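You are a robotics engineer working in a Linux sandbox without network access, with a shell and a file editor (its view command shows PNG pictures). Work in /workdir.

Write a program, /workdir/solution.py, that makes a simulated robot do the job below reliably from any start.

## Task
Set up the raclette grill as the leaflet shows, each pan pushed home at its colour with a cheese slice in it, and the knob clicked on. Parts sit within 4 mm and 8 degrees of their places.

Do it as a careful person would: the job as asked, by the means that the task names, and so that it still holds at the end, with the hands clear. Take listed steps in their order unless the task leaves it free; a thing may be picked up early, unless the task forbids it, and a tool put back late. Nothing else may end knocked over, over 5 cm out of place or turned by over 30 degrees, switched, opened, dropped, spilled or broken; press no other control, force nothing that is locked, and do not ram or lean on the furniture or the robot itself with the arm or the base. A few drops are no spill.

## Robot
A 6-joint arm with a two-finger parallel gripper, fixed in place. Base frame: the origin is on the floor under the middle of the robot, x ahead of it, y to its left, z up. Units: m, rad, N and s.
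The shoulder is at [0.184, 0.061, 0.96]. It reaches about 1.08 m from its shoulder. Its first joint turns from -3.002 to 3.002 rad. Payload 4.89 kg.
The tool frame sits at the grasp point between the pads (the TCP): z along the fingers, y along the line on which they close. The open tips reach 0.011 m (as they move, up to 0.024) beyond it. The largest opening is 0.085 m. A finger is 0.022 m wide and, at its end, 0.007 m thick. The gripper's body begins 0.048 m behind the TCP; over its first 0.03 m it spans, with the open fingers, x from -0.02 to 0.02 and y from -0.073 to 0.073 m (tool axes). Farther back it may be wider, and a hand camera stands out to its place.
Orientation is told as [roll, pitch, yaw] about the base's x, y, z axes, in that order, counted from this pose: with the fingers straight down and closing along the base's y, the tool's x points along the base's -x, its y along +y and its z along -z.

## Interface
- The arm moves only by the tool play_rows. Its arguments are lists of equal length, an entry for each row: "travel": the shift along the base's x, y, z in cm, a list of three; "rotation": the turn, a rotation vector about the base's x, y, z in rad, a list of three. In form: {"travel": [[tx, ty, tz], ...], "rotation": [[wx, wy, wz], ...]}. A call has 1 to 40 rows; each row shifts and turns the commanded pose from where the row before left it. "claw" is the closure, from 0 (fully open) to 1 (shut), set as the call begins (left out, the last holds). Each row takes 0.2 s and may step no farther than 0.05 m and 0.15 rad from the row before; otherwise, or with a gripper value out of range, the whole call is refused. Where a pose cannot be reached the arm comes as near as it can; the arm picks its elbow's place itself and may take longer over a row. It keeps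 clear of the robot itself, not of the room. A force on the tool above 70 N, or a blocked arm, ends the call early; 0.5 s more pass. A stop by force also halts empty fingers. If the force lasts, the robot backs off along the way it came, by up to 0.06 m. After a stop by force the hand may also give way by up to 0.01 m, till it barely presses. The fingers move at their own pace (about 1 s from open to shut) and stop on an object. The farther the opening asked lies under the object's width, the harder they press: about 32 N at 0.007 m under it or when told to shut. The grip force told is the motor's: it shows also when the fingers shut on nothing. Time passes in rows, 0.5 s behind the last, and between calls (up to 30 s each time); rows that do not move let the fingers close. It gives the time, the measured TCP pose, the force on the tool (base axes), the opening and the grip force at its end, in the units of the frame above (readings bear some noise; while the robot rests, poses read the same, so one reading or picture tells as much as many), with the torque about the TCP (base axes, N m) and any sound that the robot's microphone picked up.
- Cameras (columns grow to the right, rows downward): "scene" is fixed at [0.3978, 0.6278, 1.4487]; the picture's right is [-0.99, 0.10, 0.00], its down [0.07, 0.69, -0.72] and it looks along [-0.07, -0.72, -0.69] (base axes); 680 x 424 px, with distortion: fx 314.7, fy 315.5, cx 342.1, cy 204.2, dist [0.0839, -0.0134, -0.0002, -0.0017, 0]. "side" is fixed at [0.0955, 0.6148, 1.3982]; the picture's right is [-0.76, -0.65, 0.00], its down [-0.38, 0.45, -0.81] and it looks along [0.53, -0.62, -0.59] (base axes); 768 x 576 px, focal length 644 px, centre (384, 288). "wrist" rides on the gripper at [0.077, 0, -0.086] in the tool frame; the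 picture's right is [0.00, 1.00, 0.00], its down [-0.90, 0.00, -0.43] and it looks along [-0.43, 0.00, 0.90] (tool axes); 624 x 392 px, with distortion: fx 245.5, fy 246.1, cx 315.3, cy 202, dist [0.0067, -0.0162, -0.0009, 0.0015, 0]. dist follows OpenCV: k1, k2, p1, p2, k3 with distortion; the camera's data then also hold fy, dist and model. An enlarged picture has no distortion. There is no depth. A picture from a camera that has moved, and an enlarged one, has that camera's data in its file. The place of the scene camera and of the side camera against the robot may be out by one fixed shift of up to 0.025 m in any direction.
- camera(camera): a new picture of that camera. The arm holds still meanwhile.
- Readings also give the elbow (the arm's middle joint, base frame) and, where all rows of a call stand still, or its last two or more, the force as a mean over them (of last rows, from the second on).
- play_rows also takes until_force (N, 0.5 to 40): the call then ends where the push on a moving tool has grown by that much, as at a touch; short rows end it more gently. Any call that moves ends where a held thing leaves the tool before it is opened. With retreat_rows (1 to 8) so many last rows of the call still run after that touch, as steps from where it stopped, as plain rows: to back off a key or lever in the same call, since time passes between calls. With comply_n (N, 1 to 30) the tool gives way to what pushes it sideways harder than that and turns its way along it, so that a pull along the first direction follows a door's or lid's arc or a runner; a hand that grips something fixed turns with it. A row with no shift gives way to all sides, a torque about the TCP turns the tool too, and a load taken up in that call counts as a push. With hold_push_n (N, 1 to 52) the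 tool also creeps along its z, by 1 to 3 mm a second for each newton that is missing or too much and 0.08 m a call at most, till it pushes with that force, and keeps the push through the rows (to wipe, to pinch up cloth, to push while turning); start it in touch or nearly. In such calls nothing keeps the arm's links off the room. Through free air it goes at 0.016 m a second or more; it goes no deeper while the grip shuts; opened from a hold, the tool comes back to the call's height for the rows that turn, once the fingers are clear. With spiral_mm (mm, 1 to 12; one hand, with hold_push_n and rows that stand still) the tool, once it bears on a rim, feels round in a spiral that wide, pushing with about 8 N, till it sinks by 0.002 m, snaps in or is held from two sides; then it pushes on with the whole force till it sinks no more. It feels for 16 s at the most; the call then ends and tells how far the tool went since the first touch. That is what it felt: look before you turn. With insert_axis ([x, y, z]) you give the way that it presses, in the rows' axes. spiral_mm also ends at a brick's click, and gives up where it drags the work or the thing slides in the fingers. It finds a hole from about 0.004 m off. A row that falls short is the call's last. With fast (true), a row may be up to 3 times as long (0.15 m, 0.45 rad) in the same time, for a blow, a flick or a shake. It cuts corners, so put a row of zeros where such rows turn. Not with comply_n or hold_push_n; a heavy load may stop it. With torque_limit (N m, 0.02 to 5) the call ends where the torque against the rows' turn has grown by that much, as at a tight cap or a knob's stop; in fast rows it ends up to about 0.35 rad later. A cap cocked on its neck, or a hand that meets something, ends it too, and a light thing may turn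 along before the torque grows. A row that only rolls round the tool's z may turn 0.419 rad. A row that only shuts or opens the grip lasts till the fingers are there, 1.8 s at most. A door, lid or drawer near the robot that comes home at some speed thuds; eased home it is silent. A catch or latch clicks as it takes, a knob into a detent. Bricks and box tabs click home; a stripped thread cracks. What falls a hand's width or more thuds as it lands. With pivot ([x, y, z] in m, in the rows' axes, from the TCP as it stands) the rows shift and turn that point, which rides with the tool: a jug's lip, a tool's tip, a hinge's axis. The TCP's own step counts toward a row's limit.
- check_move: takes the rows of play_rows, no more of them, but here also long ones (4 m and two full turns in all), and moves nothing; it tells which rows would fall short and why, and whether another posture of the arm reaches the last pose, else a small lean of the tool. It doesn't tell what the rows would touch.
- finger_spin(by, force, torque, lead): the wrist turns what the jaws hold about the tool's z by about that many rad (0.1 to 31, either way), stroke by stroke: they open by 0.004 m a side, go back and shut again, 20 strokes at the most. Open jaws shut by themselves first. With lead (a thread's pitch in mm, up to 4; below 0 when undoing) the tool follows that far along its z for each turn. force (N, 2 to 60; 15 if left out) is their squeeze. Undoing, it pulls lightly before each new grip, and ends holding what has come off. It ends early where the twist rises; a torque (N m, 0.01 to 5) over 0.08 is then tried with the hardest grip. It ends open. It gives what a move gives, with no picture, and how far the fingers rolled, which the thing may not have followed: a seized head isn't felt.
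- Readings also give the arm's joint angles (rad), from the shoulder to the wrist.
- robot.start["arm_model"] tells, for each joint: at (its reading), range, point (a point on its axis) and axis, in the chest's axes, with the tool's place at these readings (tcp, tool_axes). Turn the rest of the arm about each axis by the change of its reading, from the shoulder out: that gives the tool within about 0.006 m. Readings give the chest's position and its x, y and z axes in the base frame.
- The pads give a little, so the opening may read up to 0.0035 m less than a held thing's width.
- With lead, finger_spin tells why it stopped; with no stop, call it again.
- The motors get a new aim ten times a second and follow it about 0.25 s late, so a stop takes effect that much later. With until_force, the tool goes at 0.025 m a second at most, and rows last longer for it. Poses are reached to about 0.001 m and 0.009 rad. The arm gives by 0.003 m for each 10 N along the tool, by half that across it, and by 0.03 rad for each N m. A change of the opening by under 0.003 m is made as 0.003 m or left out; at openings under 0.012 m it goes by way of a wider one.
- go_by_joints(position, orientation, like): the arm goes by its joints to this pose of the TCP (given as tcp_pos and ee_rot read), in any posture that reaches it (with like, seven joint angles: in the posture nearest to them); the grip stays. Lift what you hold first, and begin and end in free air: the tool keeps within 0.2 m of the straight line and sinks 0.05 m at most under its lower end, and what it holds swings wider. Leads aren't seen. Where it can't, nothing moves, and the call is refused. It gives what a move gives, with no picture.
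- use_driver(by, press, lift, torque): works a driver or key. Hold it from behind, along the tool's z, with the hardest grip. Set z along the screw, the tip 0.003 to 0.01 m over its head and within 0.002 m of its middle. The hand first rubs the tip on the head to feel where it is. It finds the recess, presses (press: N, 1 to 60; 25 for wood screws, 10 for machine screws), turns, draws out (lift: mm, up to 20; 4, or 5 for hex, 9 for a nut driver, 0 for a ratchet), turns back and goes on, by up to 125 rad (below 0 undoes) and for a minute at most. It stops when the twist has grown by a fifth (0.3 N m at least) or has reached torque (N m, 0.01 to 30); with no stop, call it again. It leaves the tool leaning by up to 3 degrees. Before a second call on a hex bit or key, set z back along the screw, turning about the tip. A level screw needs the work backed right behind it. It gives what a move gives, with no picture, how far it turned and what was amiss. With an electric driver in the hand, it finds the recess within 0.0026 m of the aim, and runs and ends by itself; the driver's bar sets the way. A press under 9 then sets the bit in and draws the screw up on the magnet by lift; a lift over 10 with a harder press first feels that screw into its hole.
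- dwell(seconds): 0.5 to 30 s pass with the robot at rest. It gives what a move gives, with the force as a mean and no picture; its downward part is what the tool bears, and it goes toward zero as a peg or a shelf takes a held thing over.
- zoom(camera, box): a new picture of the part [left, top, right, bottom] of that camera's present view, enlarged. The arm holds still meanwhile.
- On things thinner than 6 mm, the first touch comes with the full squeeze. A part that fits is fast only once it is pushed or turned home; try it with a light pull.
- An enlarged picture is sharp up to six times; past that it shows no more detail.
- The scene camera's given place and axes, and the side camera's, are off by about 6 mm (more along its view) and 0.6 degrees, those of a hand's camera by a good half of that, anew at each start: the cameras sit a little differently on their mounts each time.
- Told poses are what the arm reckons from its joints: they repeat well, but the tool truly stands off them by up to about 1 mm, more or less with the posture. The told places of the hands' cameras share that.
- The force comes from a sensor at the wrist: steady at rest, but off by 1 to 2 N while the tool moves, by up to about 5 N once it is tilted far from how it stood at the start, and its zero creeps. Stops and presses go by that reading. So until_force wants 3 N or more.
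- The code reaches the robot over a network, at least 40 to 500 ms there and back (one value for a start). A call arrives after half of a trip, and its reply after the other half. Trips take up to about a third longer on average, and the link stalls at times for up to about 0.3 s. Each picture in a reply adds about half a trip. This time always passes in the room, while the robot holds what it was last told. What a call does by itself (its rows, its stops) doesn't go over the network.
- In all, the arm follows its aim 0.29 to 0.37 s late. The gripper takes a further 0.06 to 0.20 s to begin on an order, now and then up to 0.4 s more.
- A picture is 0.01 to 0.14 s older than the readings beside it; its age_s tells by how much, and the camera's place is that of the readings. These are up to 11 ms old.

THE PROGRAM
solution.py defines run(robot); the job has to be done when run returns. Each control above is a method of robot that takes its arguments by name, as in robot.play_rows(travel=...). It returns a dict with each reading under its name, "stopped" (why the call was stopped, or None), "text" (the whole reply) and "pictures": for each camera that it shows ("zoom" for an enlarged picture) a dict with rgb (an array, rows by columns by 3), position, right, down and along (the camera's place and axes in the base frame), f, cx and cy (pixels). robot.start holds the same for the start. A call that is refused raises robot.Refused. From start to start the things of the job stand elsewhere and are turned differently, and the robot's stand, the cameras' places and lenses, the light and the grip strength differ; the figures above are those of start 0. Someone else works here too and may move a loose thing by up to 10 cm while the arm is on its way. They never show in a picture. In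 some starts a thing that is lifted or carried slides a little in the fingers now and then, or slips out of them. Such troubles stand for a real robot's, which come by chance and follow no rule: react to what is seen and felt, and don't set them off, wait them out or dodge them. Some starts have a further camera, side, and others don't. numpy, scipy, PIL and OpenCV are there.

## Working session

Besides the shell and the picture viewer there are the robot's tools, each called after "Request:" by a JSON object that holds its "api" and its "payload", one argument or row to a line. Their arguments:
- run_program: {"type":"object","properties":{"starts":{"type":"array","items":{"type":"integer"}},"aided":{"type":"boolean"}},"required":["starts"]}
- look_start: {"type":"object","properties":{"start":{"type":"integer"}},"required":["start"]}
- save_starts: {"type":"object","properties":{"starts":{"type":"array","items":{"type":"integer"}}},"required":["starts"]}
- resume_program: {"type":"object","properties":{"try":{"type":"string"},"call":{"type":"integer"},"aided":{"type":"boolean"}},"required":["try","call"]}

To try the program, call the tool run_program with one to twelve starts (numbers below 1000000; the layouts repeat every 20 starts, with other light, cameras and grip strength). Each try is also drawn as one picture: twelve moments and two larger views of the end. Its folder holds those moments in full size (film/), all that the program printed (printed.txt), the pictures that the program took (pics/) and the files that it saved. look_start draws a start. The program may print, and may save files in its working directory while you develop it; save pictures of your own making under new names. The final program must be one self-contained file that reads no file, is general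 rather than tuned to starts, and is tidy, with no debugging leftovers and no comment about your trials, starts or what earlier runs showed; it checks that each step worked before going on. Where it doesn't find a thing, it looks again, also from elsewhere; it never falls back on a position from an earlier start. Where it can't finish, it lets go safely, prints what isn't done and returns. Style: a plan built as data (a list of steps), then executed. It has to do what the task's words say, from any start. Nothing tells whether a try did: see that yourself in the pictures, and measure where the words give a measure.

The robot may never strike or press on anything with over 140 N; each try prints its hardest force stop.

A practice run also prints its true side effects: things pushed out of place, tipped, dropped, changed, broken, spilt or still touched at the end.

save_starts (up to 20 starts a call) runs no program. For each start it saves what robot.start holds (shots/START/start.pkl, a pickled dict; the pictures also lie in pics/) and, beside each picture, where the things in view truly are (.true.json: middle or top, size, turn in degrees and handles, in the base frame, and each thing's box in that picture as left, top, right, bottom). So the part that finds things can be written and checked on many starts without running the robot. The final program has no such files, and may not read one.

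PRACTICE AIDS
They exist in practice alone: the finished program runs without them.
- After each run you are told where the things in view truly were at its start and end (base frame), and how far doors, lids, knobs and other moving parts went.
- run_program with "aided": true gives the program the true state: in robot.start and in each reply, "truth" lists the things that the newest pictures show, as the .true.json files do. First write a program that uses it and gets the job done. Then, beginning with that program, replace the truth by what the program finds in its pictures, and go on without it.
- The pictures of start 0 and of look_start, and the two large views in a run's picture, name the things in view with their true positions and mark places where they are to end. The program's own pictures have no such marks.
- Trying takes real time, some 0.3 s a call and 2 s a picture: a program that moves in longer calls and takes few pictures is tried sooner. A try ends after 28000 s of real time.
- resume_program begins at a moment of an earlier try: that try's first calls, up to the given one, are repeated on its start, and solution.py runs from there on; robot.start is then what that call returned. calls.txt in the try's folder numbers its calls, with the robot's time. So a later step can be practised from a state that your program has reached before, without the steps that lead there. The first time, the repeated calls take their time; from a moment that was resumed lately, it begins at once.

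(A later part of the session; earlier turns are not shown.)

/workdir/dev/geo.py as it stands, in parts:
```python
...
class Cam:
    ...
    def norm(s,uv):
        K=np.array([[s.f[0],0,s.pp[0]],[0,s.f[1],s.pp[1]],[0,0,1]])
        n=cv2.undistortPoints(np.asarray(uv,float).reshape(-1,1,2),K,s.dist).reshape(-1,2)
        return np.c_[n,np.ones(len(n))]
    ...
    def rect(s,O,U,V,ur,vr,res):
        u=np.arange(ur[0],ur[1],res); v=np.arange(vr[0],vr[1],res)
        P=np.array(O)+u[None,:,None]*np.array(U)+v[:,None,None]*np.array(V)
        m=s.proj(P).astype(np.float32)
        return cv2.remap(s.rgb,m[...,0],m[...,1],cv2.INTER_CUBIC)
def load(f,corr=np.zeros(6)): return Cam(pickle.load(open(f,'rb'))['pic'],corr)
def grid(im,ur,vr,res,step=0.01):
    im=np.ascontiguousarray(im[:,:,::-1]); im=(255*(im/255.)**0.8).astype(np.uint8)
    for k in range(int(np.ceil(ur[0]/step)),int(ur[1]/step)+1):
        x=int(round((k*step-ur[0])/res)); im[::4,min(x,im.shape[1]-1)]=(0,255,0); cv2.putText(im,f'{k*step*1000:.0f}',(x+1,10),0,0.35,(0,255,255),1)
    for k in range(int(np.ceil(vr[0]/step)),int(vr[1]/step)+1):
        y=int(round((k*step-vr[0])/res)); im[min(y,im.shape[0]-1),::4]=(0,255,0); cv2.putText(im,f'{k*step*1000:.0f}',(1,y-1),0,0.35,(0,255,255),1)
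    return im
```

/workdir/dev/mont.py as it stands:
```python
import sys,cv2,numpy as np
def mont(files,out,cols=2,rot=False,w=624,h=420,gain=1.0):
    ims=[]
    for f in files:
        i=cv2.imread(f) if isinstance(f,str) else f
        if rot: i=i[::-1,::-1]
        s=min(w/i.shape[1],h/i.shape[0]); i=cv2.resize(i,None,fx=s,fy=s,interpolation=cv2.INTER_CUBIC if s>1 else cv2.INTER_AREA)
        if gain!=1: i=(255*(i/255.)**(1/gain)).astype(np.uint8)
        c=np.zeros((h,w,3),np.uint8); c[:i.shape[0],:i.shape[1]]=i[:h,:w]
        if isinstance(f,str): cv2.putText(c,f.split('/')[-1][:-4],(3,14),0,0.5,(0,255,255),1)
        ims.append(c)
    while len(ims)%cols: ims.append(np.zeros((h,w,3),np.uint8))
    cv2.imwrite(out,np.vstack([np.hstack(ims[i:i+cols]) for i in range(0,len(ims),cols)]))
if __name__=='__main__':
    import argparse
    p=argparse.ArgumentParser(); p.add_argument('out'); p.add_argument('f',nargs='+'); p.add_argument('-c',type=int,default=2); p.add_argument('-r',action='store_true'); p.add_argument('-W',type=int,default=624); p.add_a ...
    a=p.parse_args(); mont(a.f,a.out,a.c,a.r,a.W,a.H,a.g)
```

View /workdir/v/m.png

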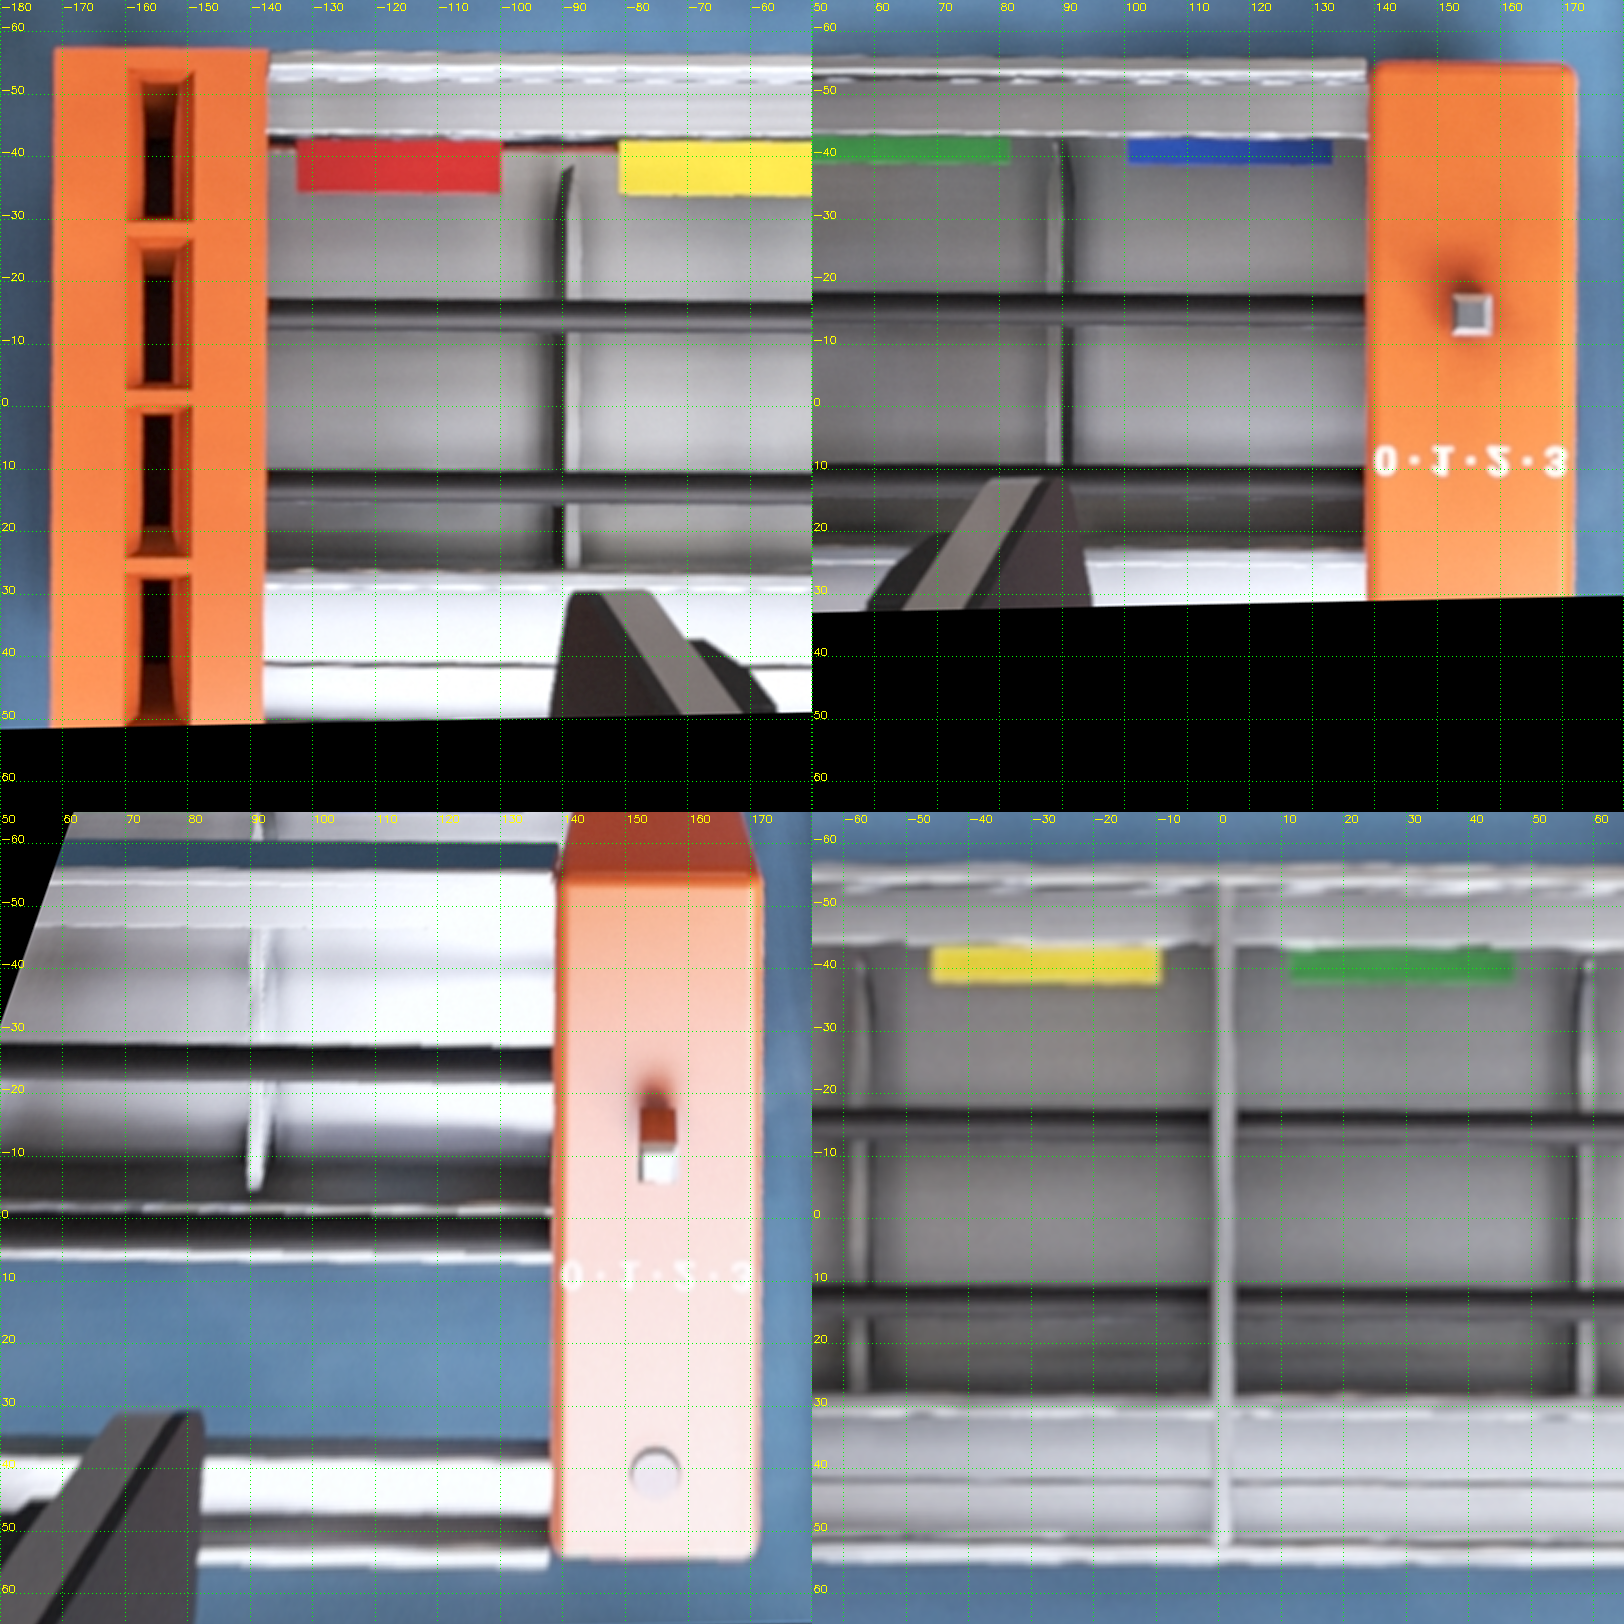

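```bash
cd /workdir; cat > dev/m2.py <<'EOF'
import sys; sys.path.insert(0,'dev')
from geo import *
from mont import mont
R='runs/004_start0'; corr=np.load(R+'/corr.npy')
a=np.radians(-88.6); X=np.array([np.cos(a),np.sin(a),0]); Y=np.array([-np.sin(a),np.cos(a),0]); Z=np.array([0,0,1.]); O=np.array([0.597,-0.009,0.74])
ex,ey=np.eye(3)[:2]
ims=[]
def add(f,O,U,V,ur,vr,res=0.0002):
    c=load(f if '/' in f else R+f'/{f}.pkl',corr); ims.append(grid(c.rect(O,U,V,ur,vr,res),ur,vr,res))
add('runs/003_start0/frontz0.pkl',O-Y*0.0555,X,-Z,(0.02,0.18),(-0.09,0.01))
add('g_e_z0',O-Y*0.0555,X,-Z,(0.02,0.18),(-0.09,0.01))
add('pan_z0',[0.558,0.275,0.756],ey,ex,(-0.08,0.08),(-0.05,0.05))
add('panb_z0',[0.479,0.275,0.756],ey,ex,(-0.08,0.08),(-0.05,0.05))
add('panb_z0',[0.479-0.0315,0.275,0.746],ey,-Z,(-0.08,0.08),(-0.06,0.04))
add('panb_z0',[0.479-0.008,0.275,0.746],ey,-Z,(-0.08,0.08),(-0.06,0.04))
add('scrb_z0',[0.494-0.0035,-0.423,0.746],-Z,ey,(-0.14,0.02),(-0.05,0.05))
add('plate_z0',[0.511,-0.3,0.751],ey,ex,(-0.08,0.08),(-0.06,0.09),0.0003)
mont(ims,'v/m.png',2,w=800,h=500)
EOF
python3 dev/m2.py
```

```text
(no output)
```

View /workdir/v/m.png

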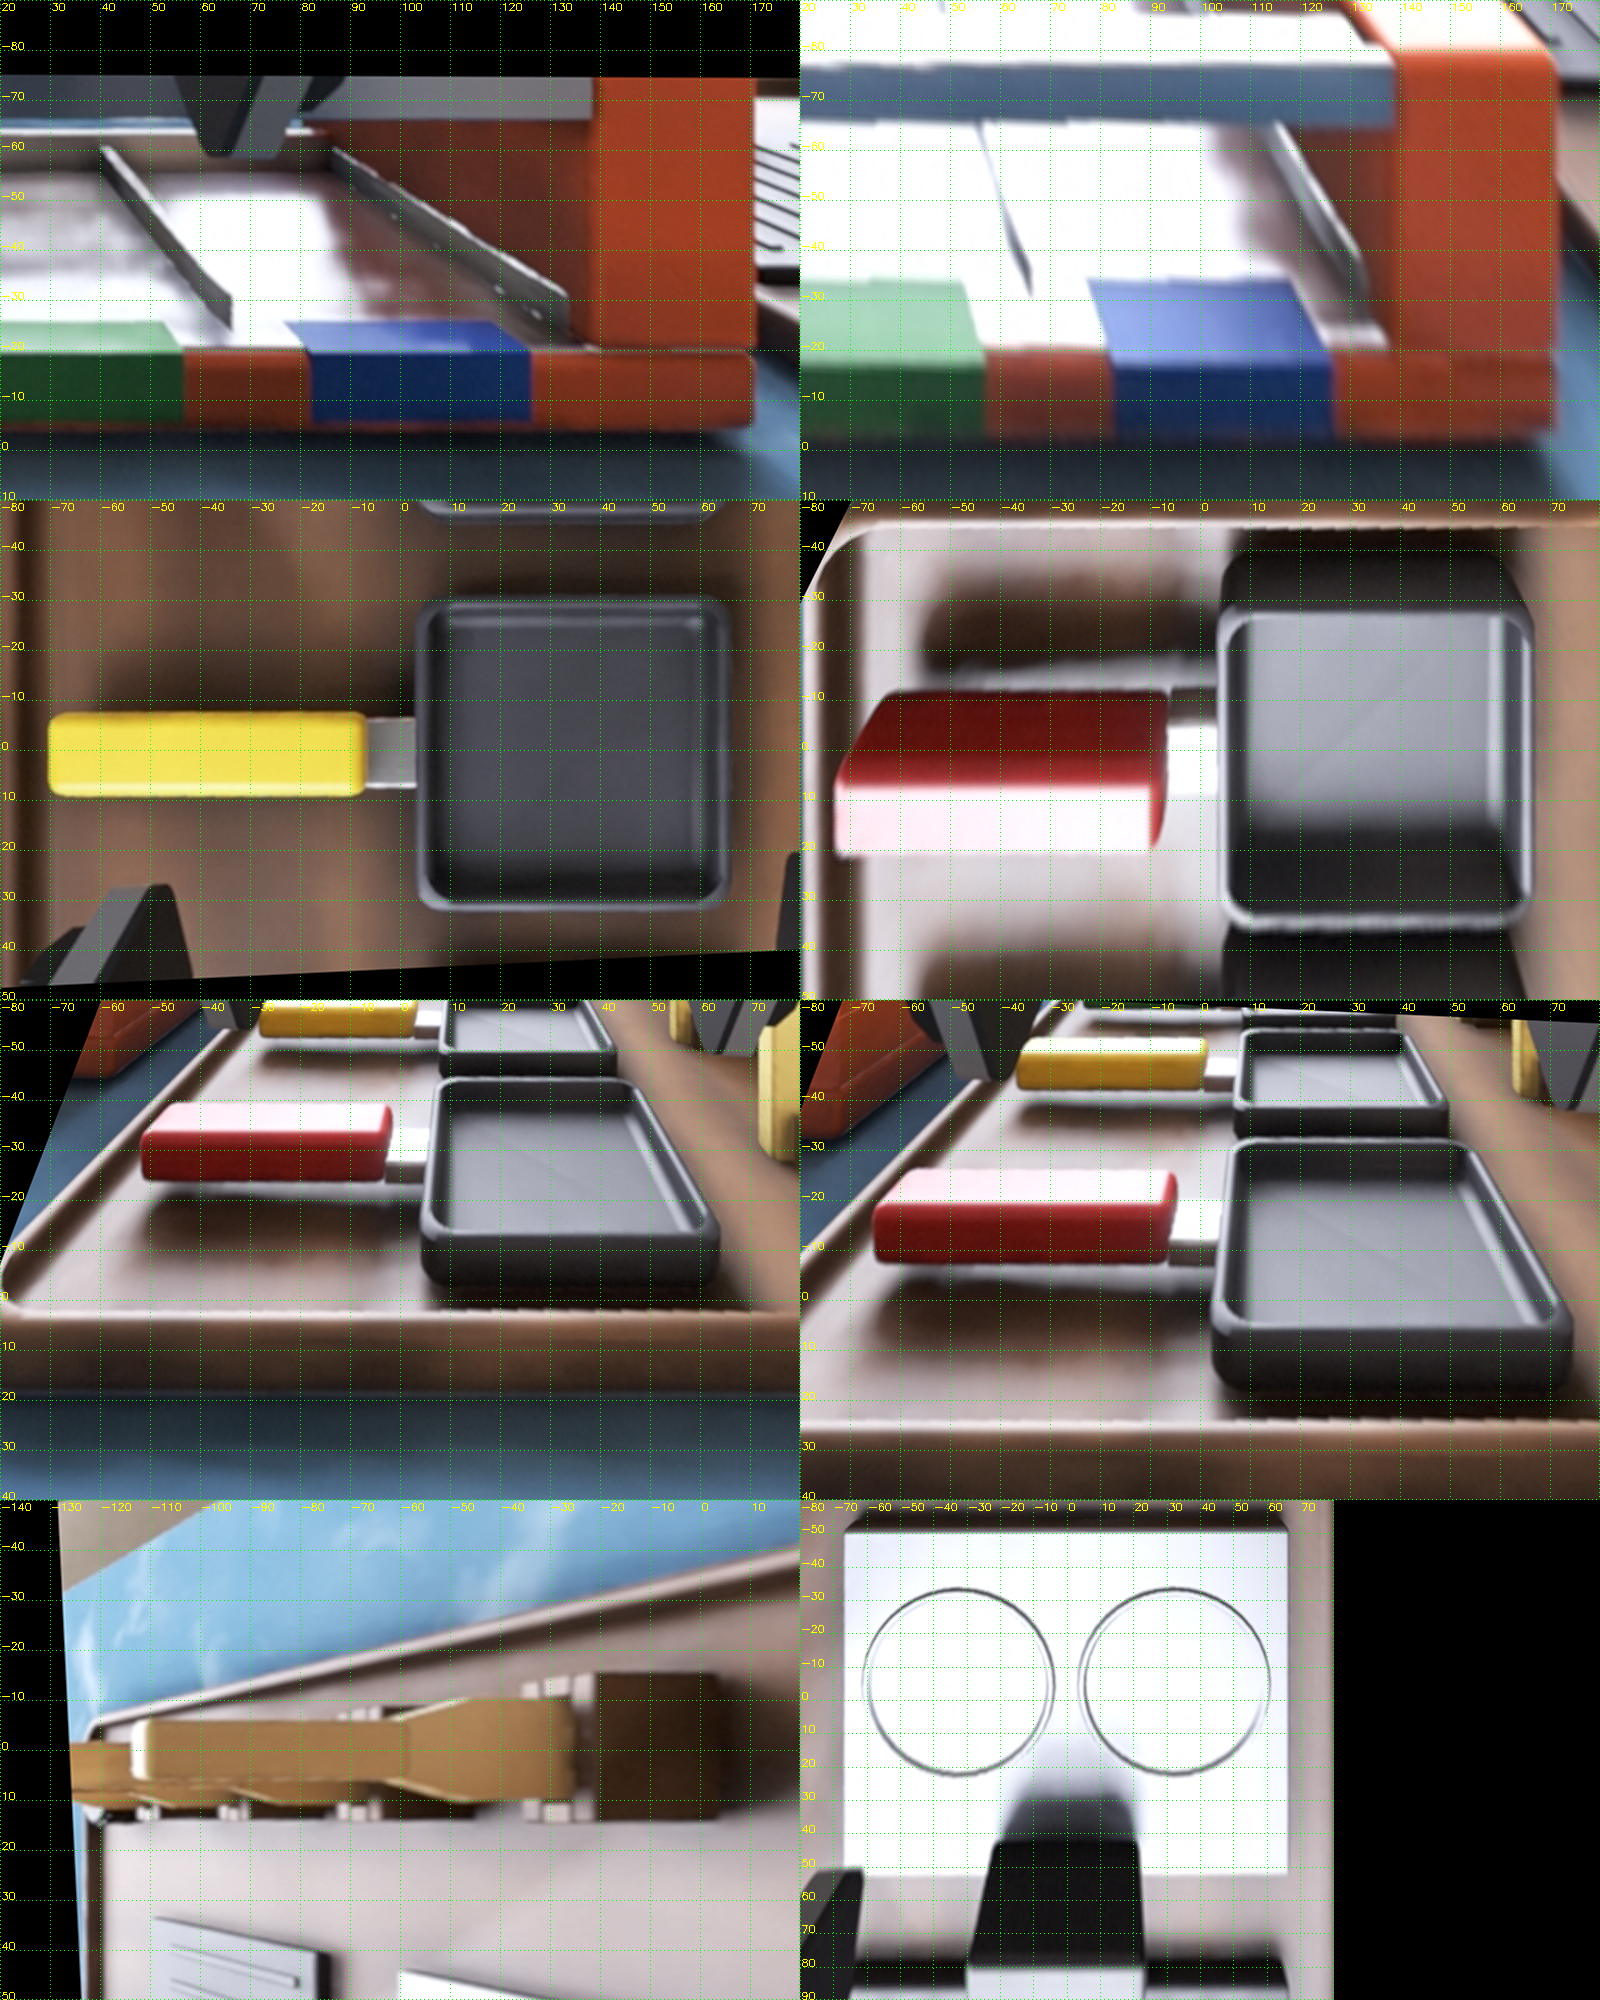

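```bash
cd /workdir; cat > dev/base.py <<'EOF'
import numpy as np, cv2, pickle
from scipy.spatial.transform import Rotation as Rot
R0=np.diag([-1.,1,-1])
def Rz(a): return Rot.from_euler('z',a,degrees=True).as_matrix()
def Ry(a): return Rot.from_euler('y',a,degrees=True).as_matrix()
def Rx(a): return Rot.from_euler('x',a,degrees=True).as_matrix()
def ori(yaw=0,pitch=0,roll=0): return Rot.from_euler('xyz',[roll,pitch,yaw],degrees=True).as_matrix()@R0
class Arm:
    def __init__(s,robot):
        s.r=robot; s.take(robot.start); s.truth={}
    def take(s,o):
        s.o=o
        if 'tcp_pos' in o:
            s.p=np.array(o['tcp_pos']); s.R=Rot.from_euler('xyz',o['ee_rot']).as_matrix()@R0
        return o
    def log(s,tag,o):
        known=('time','tcp_pos','ee_rot','wrist_force','ft_torque','opening','gripper_force','joint','elbow','chest')
        extra=[l for l in o['text'].split('\n') if not l.startswith(known)]
        print(tag,o['time'],o['tcp_pos'],o['ee_rot'],'F',o['wrist_force'],o['ft_torque'],'op',o['opening'],o['gripper_force'],o['stopped'] or '',extra or '')
    def by(s,d,w=(0,0,0),step=0.04,rstep=0.14,rest=0,tag='by',**k):
        d=np.array(d,float); w=np.array(w,float)
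        n=max(1,int(np.ceil(max(np.linalg.norm(d)/step,np.linalg.norm(w)/rstep))))
        o=s.take(s.r.play_rows(travel=[list(d/n*100)]*n+[[0,0,0]]*rest,rotation=[list(w/n)]*n+[[0,0,0]]*rest,**k))
        s.log(tag,o); return o
    def go(s,p=None,R=None,**k):
        p=s.p if p is None else np.array(p,float); R=s.R if R is None else R
        return s.by(p-s.p,Rot.from_matrix(R@s.R.T).as_rotvec(),tag='go '+str(np.round(p,4)),**k)
    def grip(s,w):
        return s.by([0,0,0],claw=float(np.clip(1-w/0.085,0,1)),tag=f'grip {w}')
    def check(s,p,R):
        return s.r.check_move(travel=[list((np.array(p)-s.p)*100)],rotation=[list(Rot.from_matrix(R@s.R.T).as_rotvec())])
    def save(s,name,pic,truth=None):
        pickle.dump(dict(pic=pic,tcp=s.p,R=s.R,opening=s.o['opening'],truth=truth),open(name+'.pkl','wb'))
        cv2.imwrite(name+'.png',pic['rgb'][:,:,::-1])
    def shot(s,name,cam='wrist'):
        o=s.r.camera(camera=cam); s.save(name,o['pictures'][cam],o.get('truth')); return o
    def zoom(s,name,box,cam='wrist'):
        o=s.r.zoom(camera=cam,box=box); s.save(name,o['pictures']['zoom'],o.get('truth')); return o
    def watch(s,name,P,half=0.1,cam='side'):
        c=s.r.start['pictures'][cam] if cam in s.r.start['pictures'] else s.r.camera(camera=cam)['pictures'][cam]
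        q=np.array([c['right'],c['down'],c['along']])@(np.array(P)-c['position']); u=c['cx']+c['f']*q[0]/q[2]; v=c['cy']+c['f']*q[1]/q[2]; h=half*c['f']/q[2]
        H,W=c['rgb'].shape[:2]
        return s.zoom(name,[int(max(0,u-h*4/3)),int(max(0,v-h)),int(min(W,u+h*4/3)),int(min(H,v+h))],cam)
def tr(o,name): 
    for t in o['truth']:
        if name in t['name']: print('   TRUE',t['name'],t['centre'],t['yaw'],t['tilt'],t['foot_top_z'])
EOF
cat dev/base.py > solution.py; cat >> solution.py <<'EOF'
def run(robot):
    a=Arm(robot)
    a.go([0.45,0.0,1.0])
    Gc=np.array([0.468,0.044,0.74]); B=Rz(-88)
    G=lambda X,Y,Z: Gc+B@np.array([X,Y,Z])/1000
    for X in (-103,-34,34,103):
        for Y,b in ((-68,20),(-68,25),(-68,30),(-68,35),(-35,55),(-190,0)):
            o=a.check(G(X,Y,50),ori(2,-b)); print(X,Y,b,o['text'][:230])
    print(o)
    for x,y in ((0.393,0.447),(0.803,0.447),(0.723,0.597)):
        for yaw,pitch in ((0,45),(0,-45),(170,45),(170,-45)):
            o=a.check([x,y,0.80],ori(yaw,pitch)); print(x,y,yaw,pitch,o['text'][:230])
    a.go([0.379,0.325-0.053,0.90],ori(90),claw=0.55)
    a.go([0.379,0.325-0.053,0.80],ori(90)); a.shot('p0')
    a.go([0.379,0.325-0.053,0.773],ori(90),until_force=5)
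    a.grip(0); a.shot('p1'); a.watch('w1',a.p+[0,0,0.06],0.13)
    a.by([0,0,0.03]); a.take(robot.dwell(seconds=1)); a.log('dwell',a.o); tr(a.shot('p2'),'red')
    a.go(G(-103.5,-190,80),ori(2)); 
    a.go(G(-103.5,-190,48.5),ori(2)); tr(a.shot('p3'),'red')
    a.go(G(-103.5,-100,48.5),ori(2),until_force=5,step=0.01); tr(a.shot('p4'),'red')
    for i in range(12):
        o=a.by(B@[0,0.002,0],rest=2)
        if abs(o['wrist_force'][0])>8: break
    o=a.shot('p5'); tr(o,'red'); tr(o,'grill')
    for d in (0.03,0.005,0.005,0.005,0.005,0.005):
        a.by(B@[0,-d,0],step=0.01); a.grip(0.03); a.take(robot.dwell(seconds=1)); o=a.shot('p6'); tr(o,'red')
        if [t for t in o['truth'] if 'red' in t['name']][0]['tilt']>3: break
        a.grip(0)
EOF
```

```text
(no output)
```

Request:
{"api": "run_program", "payload": {
  "starts": [1],
  "aided": true
}}

```text
start 1: the program ran to its end; ended at 86 s after 84 calls; force stops 0; side effects: none; picture: runs/005_start1/film.png
truly, at the start (base frame, m): raclette grill middle [0.468, 0.044, 0.784], turned -88.0 degrees; red raclette pan middle [0.379, 0.325, 0.755], turned 0.0 degrees; yellow raclette pan middle [0.458, 0.325, 0.755], turned 0.0 degrees; green raclette pan middle [0.537, 0.325, 0.755], turned 0.0 degrees; blue raclette pan middle [0.616, 0.325, 0.755], turned 0.0 degrees; raclette slice middle [0.393, 0.447, 0.771], turned -90.0 degrees; raclette slice middle [0.603, 0.447, 0.771], turned -90.0 degrees; raclette slice middle [0.463, 0.447, 0.771], turned -90.0 degrees; raclette slice middle [0.533, 0.447, 0.771], turned -90.0 degrees; ribbed plate middle [0.548, -0.25, 0.76], turned -90.0 degrees; pancake plate middle [0.411, -0.25, 0.76], turned -90.0 degrees; cheese scraper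 middle [0.562, -0.373, 0.802], turned -90.0 degrees; cheese scraper middle [0.506, -0.373, 0.802], turned -90.0 degrees; cheese scraper middle [0.45, -0.373, 0.802], turned -90.0 degrees; cheese scraper middle [0.394, -0.373, 0.802], turned -90.0 degrees; heat knob middle [0.623, -0.37, 0.756], turned -90.0 degrees
truly, at the end (base frame, m): raclette grill middle [0.47, 0.044, 0.784], turned -88.0 degrees; red raclette pan middle [0.386, 0.144, 0.762], turned -88.0 degrees; yellow raclette pan middle [0.458, 0.325, 0.755], turned 0.0 degrees; green raclette pan middle [0.537, 0.325, 0.755], turned 0.0 degrees; blue raclette pan middle [0.616, 0.325, 0.755], turned 0.0 degrees; raclette slice middle [0.393, 0.447, 0.771], turned -90.0 degrees; raclette slice middle [0.603, 0.447, 0.771], turned -90.0 degrees; raclette slice middle [0.463, 0.447, 0.771], turned -90.0 degrees; raclette slice middle [0.533, 0.447, 0.771], turned -90.0 degrees; ribbed plate middle [0.548, -0.25, 0.76], turned -90.0 degrees; pancake plate middle [0.411, -0.25, 0.76], turned -90.0 degrees; cheese scraper middle [0.562, -0.373, 0.802], turned -90.0 degrees; cheese scraper middle [0.506, -0.373, 0.802], turned -90.0 degrees; cheese scraper middle [0.45, -0.373, 0.802], turned -90.0 degrees; cheese scraper middle [0.394, -0.373, 0.802], turned -90.0 degrees; heat knob middle [0.623, -0.37, 0.756], turned -90.0 degrees
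, 1.4, 1.7] [0.01, -0.1, -0.08] op 0.0161 32.4  ['mean force: [-10.03, 1.53, 1.61]']
   TRUE red raclette pan [0.434, 0.146, 0.769] -88.0 0 [0.76, 0.779]
   TRUE raclette grill [0.47, 0.045, 0.784] -88.0 0 [0.74, 0.828]
by 53.8 [0.3494, 0.1433, 0.7884] [0.0, 0.0, 0.033] F [-0.6, 0.1, -1.0] [0.02, -0.03, -0.03] op 0.0161 32.0  
grip 0.03 55.3 [0.3494, 0.1433, 0.7884] [0.002, 0.0, 0.033] F [-0.8, 0.3, -0.4] [-0.01, -0.11, -0.03] op 0.0299 0.0  ['mean force: [-0.71, 0.27, -0.42]']
   TRUE red raclette pan [0.408, 0.145, 0.769] -88.0 0 [0.76, 0.778]
grip 0 59.4 [0.3494, 0.1433, 0.7884] [0.002, 0.0, 0.033] F [-0.7, 0.4, 0.0] [-0.02, -0.11, -0.03] op 0.0161 32.3  ['mean force: [-0.69, 0.23, -0.16]']
by 60.6 [0.3441, 0.1432, 0.7884] [0.002, 0.001, 0.033] F [-0.4, -0.4, -0.7] [0.07, -0.03, -0.03] op 0.0161 31.9  
grip 0.03 62.1 [0.3442, 0.1432, 0.7883] [0.002, 0.0, 0.033] F [-0.1, -0.2, -0.6] [0.05, -0.02, -0.02] op 0.0299 0.2  ['mean force: [-0.35, -0.35, -0.66]']
   TRUE red raclette pan [0.403, 0.145, 0.769] -88.0 0 [0.76, 0.778]
grip 0 66.3 [0.3442, 0.1432, 0.7883] [0.002, 0.0, 0.033] F [0.0, -0.5, -0.9] [0.11, -0.01, -0.02] op 0.0161 31.9  ['mean force: [-0.27, -0.4, -0.66]']
by 67.4 [0.3389, 0.1429, 0.7884] [0.002, 0.0, 0.033] F [-0.9, -0.3, -0.1] [0.06, -0.11, -0.05] op 0.0161 31.8  
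grip 0.03 69.0 [0.3389, 0.1429, 0.7884] [0.002, 0.0, 0.033] F [-0.5, -0.2, -0.2] [0.04, -0.08, -0.04] op 0.0299 0.0  ['mean force: [-0.48, -0.18, -0.2]']
   TRUE red raclette pan [0.398, 0.145, 0.769] -88.0 0 [0.76, 0.778]
grip 0 73.3 [0.3389, 0.1429, 0.7885] [0.002, 0.0, 0.033] F [-0.5, -0.1, -0.4] [0.03, -0.06, -0.05] op 0.0161 31.7  ['mean force: [-0.46, -0.23, -0.26]']
by 74.4 [0.3339, 0.1427, 0.7885] [0.0, 0.0, 0.033] F [-0.5, -0.4, -0.2] [0.07, -0.07, -0.06] op 0.0161 32.3  
grip 0.03 76.0 [0.3339, 0.1427, 0.7884] [0.002, 0.0, 0.033] F [-0.7, 0.0, -0.6] [0.02, -0.1, -0.04] op 0.0299 0.0  ['mean force: [-0.53, -0.26, -0.48]']
   TRUE red raclette pan [0.392, 0.145, 0.769] -88.0 0 [0.76, 0.778]
grip 0 80.1 [0.3339, 0.1427, 0.7885] [0.002, 0.0, 0.033] F [-0.6, -0.3, -0.4] [0.07, -0.08, -0.03] op 0.0161 31.8  ['mean force: [-0.56, -0.26, -0.41]']
by 81.4 [0.3291, 0.1419, 0.7884] [0.002, 0.0, 0.037] F [-0.3, 0.5, -0.3] [0.07, -0.05, 0.04] op 0.0161 31.4  
grip 0.03 82.9 [0.3291, 0.1419, 0.7884] [0.002, 0.0, 0.037] F [-0.4, -0.2, -0.5] [0.05, -0.06, -0.03] op 0.0299 0.0  ['mean force: [-0.38, 0.07, -0.34]']
   TRUE red raclette pan [0.386, 0.144, 0.762] -88.0 16 [0.735, 0.789]
```

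```bash
cd /workdir; R=runs/005_start1; cut -c1-260 $R/printed.txt | head -75;  python3 dev/mont.py v/m.png $R/p0.png $R/p1.png $R/w1.png $R/p3.png $R/p5.png $R/p6.png -c 3 -g 1.3
```

```text
go [0.45 0.   1.  ] 3.0 [0.4501, -0.0002, 1.0002] [-0.003, 0.002, 0.0] F [-0.8, -0.6, 0.3] [0.07, -0.12, -0.01] op 0.0851 0.1  
-103 -68 20 every row is in reach
-103 -68 25 would fall short: row 1 (row 1: the arm would meet the robot's body; short by 0.018 m and 0.035 rad; no clear posture reaches the last pose from here; it does with the tool turned by [-0.244, 0.0, -0.105] rad about the base axes)
-103 -68 30 would fall short: row 1 (row 1: the arm would meet the robot's body; short by 0.049 m and 0.105 rad; no clear posture reaches the last pose from here; it does with the tool turned by [-0.227, 0.0, -0.14] rad about the base axes)
-103 -68 35 would fall short: row 1 (row 1: the arm would meet the robot's body; short by 0.069 m and 0.157 rad; no clear posture reaches the last pose from here; it does with the tool turned by [-0.209, 0.0, -0.157] rad about the base axes)
-103 -35 55 would fall short: row 1 (row 1: the arm would meet the robot's body; short by 0.104 m and 0.401 rad; no clear posture reaches the last pose from here; it does with the tool turned by [-0.157, 0.0, -0.209] rad about the base axes)
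-103 -190 0 would fall short: row 1 (row 1: the arm would meet the robot's body; short by 0.023 m and 0.0 rad; no clear posture reaches the last pose from here; it does with the tool turned by [-0.262, -0.017, 0.0] rad about the base axes)
-34 -68 20 would fall short: row 1 (row 1: the arm would meet the robot's body; short by 0.019 m and 0.035 rad; no clear posture reaches the last pose from here; it does with the tool turned by [-0.244, 0.0, -0.087] rad about the base axes)
-34 -68 25 would fall short: row 1 (row 1: the arm would meet the robot's body; short by 0.04 m and 0.07 rad; another posture of the arm reaches the last pose)
-34 -68 30 would fall short: row 1 (row 1: the arm would meet the robot's body; short by 0.056 m and 0.122 rad; another posture of the arm reaches the last pose)
-34 -68 35 would fall short: row 1 (row 1: the arm would meet the robot's body; short by 0.07 m and 0.192 rad; another posture of the arm reaches the last pose)
-34 -35 55 would fall short: row 1 (row 1: the arm would meet the robot's body; short by 0.096 m and 0.419 rad; no clear posture reaches the last pose from here; it does with the tool turned by [-0.017, 0.262, 0.0] rad about the base axes)
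-34 -190 0 would fall short: row 1 (row 1: the arm would meet the robot's body; short by 0.044 m and 0.0 rad; another posture of the arm reaches the last pose)
34 -68 20 would fall short: row 1 (row 1: the arm would meet the robot's body; short by 0.022 m and 0.035 rad; no clear posture reaches the last pose from here; it does with the tool turned by [-0.175, 0.175, -0.07] rad about the base axes)
34 -68 25 would fall short: row 1 (row 1: the arm would meet the robot's body; short by 0.041 m and 0.087 rad; another posture of the arm reaches the last pose)
34 -68 30 would fall short: row 1 (row 1: the arm would meet the robot's body; short by 0.054 m and 0.14 rad; another posture of the arm reaches the last pose)
34 -68 35 would fall short: row 1 (row 1: the arm would meet the robot's body; short by 0.067 m and 0.192 rad; another posture of the arm reaches the last pose)
34 -35 55 would fall short: row 1 (row 1: the arm would meet the robot's body; short by 0.09 m and 0.419 rad; no clear posture reaches the last pose from here; it does with the tool turned by [-0.105, 0.175, -0.157] rad about the base axes)
34 -190 0 would fall short: row 1 (row 1: the arm would meet the robot's body; short by 0.047 m and 0.0 rad; another posture of the arm reaches the last pose)
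103 -68 20 would fall short: row 1 (row 1: the arm would meet the robot's body; short by 0.013 m and 0.017 rad; no clear posture reaches the last pose from here; it does with the tool turned by [-0.175, 0.175, -0.07] rad about the base axes)
103 -68 25 would fall short: row 1 (row 1: the arm would meet the robot's body; short by 0.034 m and 0.07 rad; no clear posture reaches the last pose from here; it does with the tool turned by [-0.244, 0.0, -0.105] rad about the base axes)
103 -68 30 would fall short: row 1 (row 1: the arm would meet the robot's body; short by 0.051 m and 0.122 rad; another posture of the arm reaches the last pose)
103 -68 35 would fall short: row 1 (row 1: the arm would meet the robot's body; short by 0.064 m and 0.175 rad; another posture of the arm reaches the last pose)
103 -35 55 would fall short: row 1 (row 1: the arm would meet the robot's body; short by 0.09 m and 0.401 rad; another posture of the arm reaches the last pose)
103 -190 0 would fall short: row 1 (row 1: the arm would meet the robot's body; short by 0.04 m and 0.0 rad; another posture of the arm reaches the last pose)
{'stopped': None, 'text': "would fall short: row 1 (row 1: the arm would meet the robot's body; short by 0.04 m and 0.0 rad; another posture of the arm reaches the last pose)", 'would fall short': "row 1 (row 1: the arm would meet the robot's body; short by 0.
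0.393 0.447 0 45 every row is in reach
0.393 0.447 0 -45 every row is in reach
0.393 0.447 170 45 every row is in reach
0.393 0.447 170 -45 every row is in reach
0.803 0.447 0 45 would fall short: row 1 (row 1: joint 3 at its end (1 is at the shoulder); short by 0.111 m and 0.14 rad; no clear posture reaches the last pose from here)
0.803 0.447 0 -45 every row is in reach
0.803 0.447 170 45 every row is in reach
0.803 0.447 170 -45 would fall short: row 1 (row 1: joint 3 at its end (1 is at the shoulder); short by 0.089 m and 0.436 rad; no clear posture reaches the last pose from here)
0.723 0.597 0 45 would fall short: row 1 (row 1: joint 3 at its end (1 is at the shoulder); short by 0.124 m and 0.14 rad; no clear posture reaches the last pose from here)
0.723 0.597 0 -45 every row is in reach
0.723 0.597 170 45 every row is in reach
0.723 0.597 170 -45 would fall short: row 1 (row 1: joint 3 at its end (1 is at the shoulder); short by 0.091 m and 0.384 rad; no clear posture reaches the last pose from here)
go [0.379 0.272 0.9  ] 19.8 [0.379, 0.2719, 0.9005] [0.0, -0.004, 1.575] F [-0.7, -0.2, -0.1] [0.04, -0.09, -0.02] op 0.0387 0.0  
go [0.379 0.272 0.8  ] 21.3 [0.3786, 0.2716, 0.7997] [0.005, 0.005, 1.564] F [-0.6, 0.6, -0.7] [-0.07, -0.08, 0.0] op 0.0387 0.0  
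go [0.379 0.272 0.773] 23.9 [0.3795, 0.2721, 0.7737] [-0.004, 0.0, 1.572] F [-0.6, 0.0, 0.6] [0.03, -0.08, -0.01] op 0.0387 0.1  
grip 0 25.6 [0.3794, 0.272, 0.7737] [-0.004, 0.0, 1.572] F [-0.4, 0.1, 0.6] [0.02, -0.07, -0.02] op 0.0161 31.2  ['mean force: [-0.46, 0.06, 0.6]']
by 28.0 [0.3792, 0.2718, 0.8034] [-0.004, 0.002, 1.572] F [-0.3, 0.3, -1.1] [-0.11, -0.04, -0.02] op 0.0161 32.0  
dwell 29.8 [0.3794, 0.2719, 0.8032] [-0.004, 0.0, 1.572] F [-0.1, 0.2, -1.3] [-0.09, 0.0, -0.01] op 0.0161 31.5  ['mean force: [-0.23, 0.06, -1.33]']
   TRUE red raclette pan [0.379, 0.325, 0.785] 0.0 0 [0.775, 0.794]
go [0.2745 0.1408 0.82  ] 33.7 [0.275, 0.1414, 0.8196] [0.005, -0.002, 0.035] F [-1.2, 0.4, -0.2] [-0.02, -0.09, -0.02] op 0.0161 31.8  
go [0.2745 0.1408 0.7885] 34.8 [0.2746, 0.1415, 0.8142] [0.0, -0.003, 0.033] F [-0.8, -0.2, -0.3] [0.02, -0.03, -0.02] op 0.0161 31.5  ["out of reach, approached as far as the arm can: row 1 (row 1: the arm would meet the robot's body; short by 0.026 m and 0.0
   TRUE red raclette pan [0.333, 0.143, 0.79] -88.0 6 [0.775, 0.806]
go [0.3644 0.1439 0.7885] 40.1 [0.3651, 0.1432, 0.7895] [0.0, -0.007, 0.033] F [-1.3, -0.3, 1.8] [0.01, -0.35, -0.02] op 0.0161 31.8  
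   TRUE red raclette pan [0.424, 0.145, 0.77] -88.0 1 [0.76, 0.78]
by 42.2 [0.3666, 0.1432, 0.7888] [0.0, -0.007, 0.035] F [-1.1, -0.1, 1.4] [0.02, -0.28, -0.01] op 0.0161 32.2  ['mean force: [-1.27, -0.26, 1.53]']
by 43.9 [0.369, 0.1437, 0.7892] [0.0, -0.003, 0.033] F [-1.4, -0.1, 0.3] [-0.02, -0.29, -0.04] op 0.0161 31.9  ['mean force: [-1.51, -0.01, 0.09]']
by 45.4 [0.3704, 0.1434, 0.7894] [0.0, -0.003, 0.035] F [-1.1, 0.4, 0.2] [-0.06, -0.23, -0.01] op 0.0161 31.8  ['mean force: [-1.24, 0.43, 0.18]']
by 47.0 [0.3729, 0.1439, 0.7894] [0.0, -0.002, 0.033] F [-1.6, 0.4, -0.7] [-0.07, -0.27, -0.01] op 0.0161 31.8  ['mean force: [-1.41, 0.26, -0.49]']
by 48.6 [0.3748, 0.1437, 0.7886] [0.002, -0.003, 0.033] F [-1.5, 0.0, 0.3] [0.01, -0.2, -0.03] op 0.0161 31.2  ['mean force: [-2.11, 0.08, 0.38]']
by 50.1 [0.375, 0.1442, 0.7887] [0.0, -0.002, 0.03] F [-7.2, -0.3, 1.7] [0.01, -0.25, -0.13] op 0.0161 31.8  ['mean force: [-6.73, 0.06, 1.66]']
by 51.7 [0.3755, 0.1441, 0.7884] [0.002, 0.005, 0.032] F [-10.0, 1.4, 1.7] [0.01, -0.1, -0.08] op 0.0161 32.4  ['mean force: [-10.03, 1.53, 1.61]']
   TRUE red raclette pan [0.434, 0.146, 0.769] -88.0 0 [0.76, 0.779]
   TRUE raclette grill [0.47, 0.045, 0.784] -88.0 0 [0.74, 0.828]
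by 53.8 [0.3494, 0.1433, 0.7884] [0.0, 0.0, 0.033] F [-0.6, 0.1, -1.0] [0.02, -0.03, -0.03] op 0.0161 32.0  
grip 0.03 55.3 [0.3494, 0.1433, 0.7884] [0.002, 0.0, 0.033] F [-0.8, 0.3, -0.4] [-0.01, -0.11, -0.03] op 0.0299 0.0  ['mean force: [-0.71, 0.27, -0.42]']
   TRUE red raclette pan [0.408, 0.145, 0.769] -88.0 0 [0.76, 0.778]
grip 0 59.4 [0.3494, 0.1433, 0.7884] [0.002, 0.0, 0.033] F [-0.7, 0.4, 0.0] [-0.02, -0.11, -0.03] op 0.0161 32.3  ['mean force: [-0.69, 0.23, -0.16]']
by 60.6 [0.3441, 0.1432, 0.7884] [0.002, 0.001, 0.033] F [-0.4, -0.4, -0.7] [0.07, -0.03, -0.03] op 0.0161 31.9  
grip 0.03 62.1 [0.3442, 0.1432, 0.7883] [0.002, 0.0, 0.033] F [-0.1, -0.2, -0.6] [0.05, -0.02, -0.02] op 0.0299 0.2  ['mean force: [-0.35, -0.35, -0.66]']
   TRUE red raclette pan [0.403, 0.145, 0.769] -88.0 0 [0.76, 0.778]
grip 0 66.3 [0.3442, 0.1432, 0.7883] [0.002, 0.0, 0.033] F [0.0, -0.5, -0.9] [0.11, -0.01, -0.02] op 0.0161 31.9  ['mean force: [-0.27, -0.4, -0.66]']
by 67.4 [0.3389, 0.1429, 0.7884] [0.002, 0.0, 0.033] F [-0.9, -0.3, -0.1] [0.06, -0.11, -0.05] op 0.0161 31.8  
grip 0.03 69.0 [0.3389, 0.1429, 0.7884] [0.002, 0.0, 0.033] F [-0.5, -0.2, -0.2] [0.04, -0.08, -0.04] op 0.0299 0.0  ['mean force: [-0.48, -0.18, -0.2]']
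   TRUE red raclette pan [0.398, 0.145, 0.769] -88.0 0 [0.76, 0.778]
grip 0 73.3 [0.3389, 0.1429, 0.7885] [0.002, 0.0, 0.033] F [-0.5, -0.1, -0.4] [0.03, -0.06, -0.05] op 0.0161 31.7  ['mean force: [-0.46, -0.23, -0.26]']
by 74.4 [0.3339, 0.1427, 0.7885] [0.0, 0.0, 0.033] F [-0.5, -0.4, -0.2] [0.07, -0.07, -0.06] op 0.0161 32.3  
grip 0.03 76.0 [0.3339, 0.1427, 0.7884] [0.002, 0.0, 0.033] F [-0.7, 0.0, -0.6] [0.02, -0.1, -0.04] op 0.0299 0.0  ['mean force: [-0.53, -0.26, -0.48]']
   TRUE red raclette pan [0.392, 0.145, 0.769] -88.0 0 [0.76, 0.778]
grip 0 80.1 [0.3339, 0.1427, 0.7885] [0.002, 0.0, 0.033] F [-0.6, -0.3, -0.4] [0.07, -0.08, -0.03] op 0.0161 31.8  ['mean force: [-0.56, -0.26, -0.41]']
```

View /workdir/v/m.png

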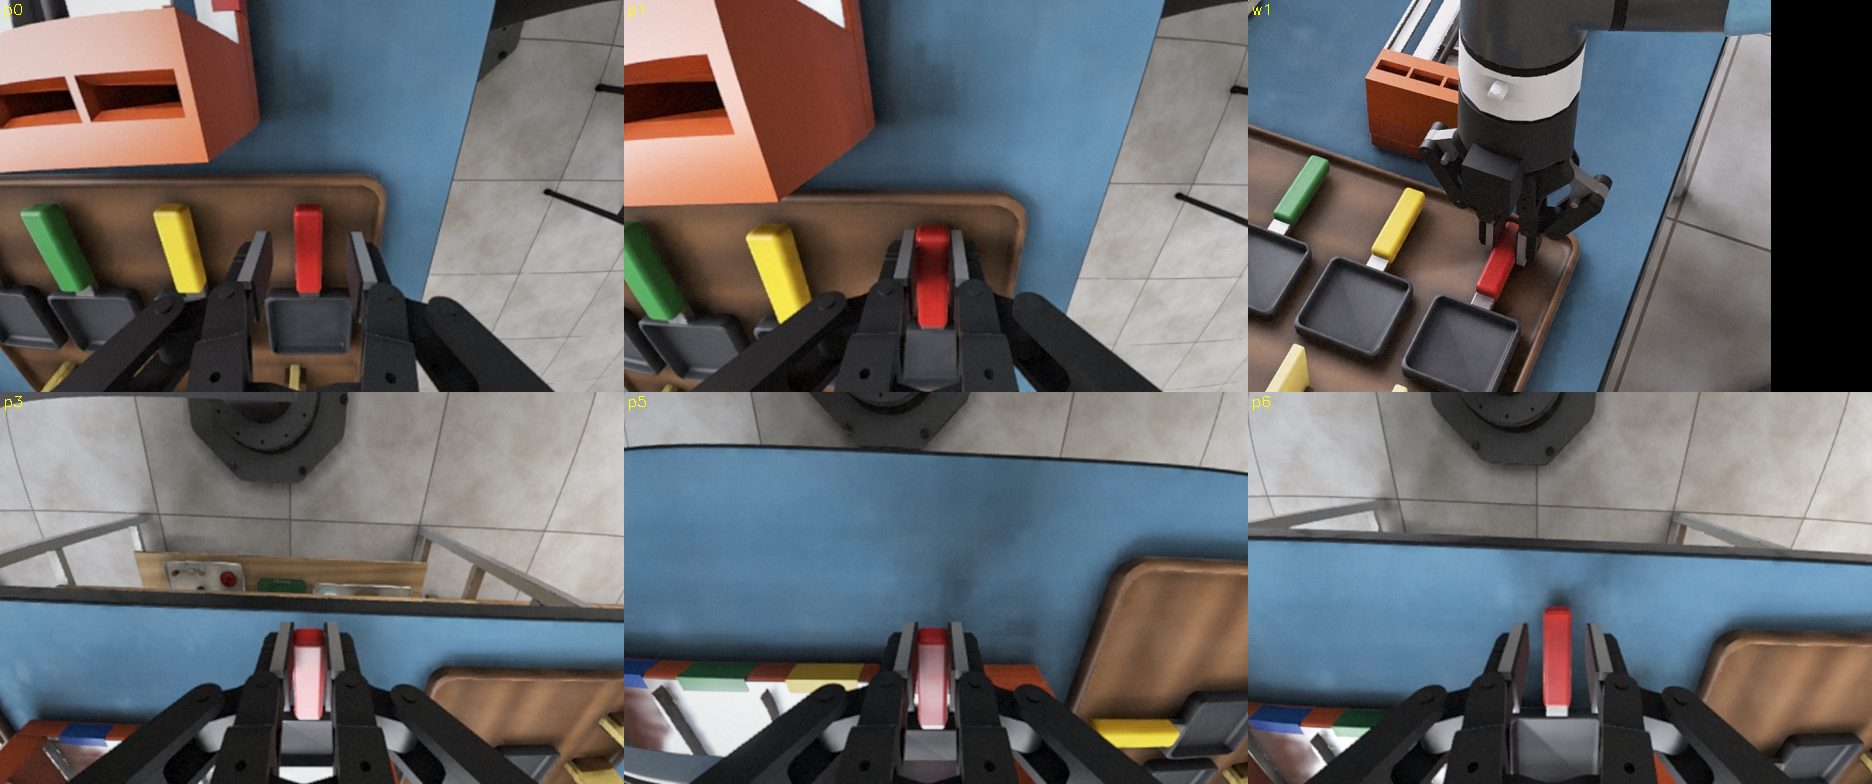

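```bash
cd /workdir; cat dev/base.py > solution.py; cat >> solution.py <<'EOF'
def run(robot):
    a=Arm(robot)
    a.go([0.45,0.0,1.0])
    Gc=np.array([0.468,0.044,0.74]); B=Rz(-88)
    G=lambda X,Y,Z: Gc+B@np.array([X,Y,Z])/1000
    for X in (-103,-34,34):
        for Y,Z,b in ((-185,50,15),(-215,50,15),(-215,70,25),(-215,120,15)):
            o=a.check(G(X,Y,Z),ori(2,b)); print(X,Y,Z,b,o['text'][:130])
    c=robot.start['pictures']['side']
    P=c['position']+0.62*c['along']
    P=np.array([0.5,0.25,1.2])
    yaw=np.degrees(np.arctan2(*(P-c['position'])[1::-1]))
    for i,(dy,pit,rol,op) in enumerate(((0,0,0,0.085),(0,0,0,0.05),(0,0,0,0.016),(90,0,0,0.016))):
        a.go(P,Rz(yaw)@Ry(-15)@Rz(dy)@R0,claw=1-op/0.085,rest=6); a.watch(f'h{i}',a.p+[0,0,0.07],0.115)
    a.go([0.4,0.0,1.0],ori(0))
    a.go([0.55,-0.08,0.9],ori(0))
    for op in (0.085,0.06,0.05,0.03,0.016,0.007):
        a.grip(op); a.shot(f'op{int(op*1000):02d}')
    # plate
    a.grip(0.035)
    a.go([0.548+0.047,-0.25,0.90],ori(90)); a.go([0.595,-0.25,0.81],ori(90)); a.shot('pl0')
    a.go([0.595,-0.25,0.78],ori(90),until_force=5); a.grip(0); a.shot('pl1')
    a.by([0,0,0.11],rest=4); tr(a.shot('pl2'),'ribbed')
    a.go(G(-69,47,150),ori(92)); a.go(G(-69,47,120),ori(92),rest=3);  tr(a.shot('pl3'),'ribbed')
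    a.by([0,0,-0.025],until_force=4,step=0.005);  tr(a.shot('pl4'),'ribbed'); a.grip(0.035); a.by([0,0,0.05]); tr(a.shot('pl5'),'ribbed')
    # knob
    a.go([0.623,-0.37,0.93],ori(-135),claw=0.45); a.go([0.623,-0.37,0.81],ori(-135)); a.shot('k0')
    a.go([0.623,-0.37,0.775],ori(-135),until_force=5); a.grip(0); a.shot('k1'); a.by([0,0,0.15],rest=3)
    a.go(G(155,-14,150),ori(-43)); a.go(G(155,-14,122),ori(-43),rest=2); tr(a.shot('k2'),'knob')
    for i in range(14):
        o=a.by([0,0,-0.002],rest=2)
        if o['wrist_force'][2]>25: break
    tr(a.shot('k3'),'knob'); a.grip(0.045); a.by([0,0,0.05]); o=a.shot('k4'); tr(o,'knob'); tr(o,'grill')
EOF
```

```text
(no output)
```

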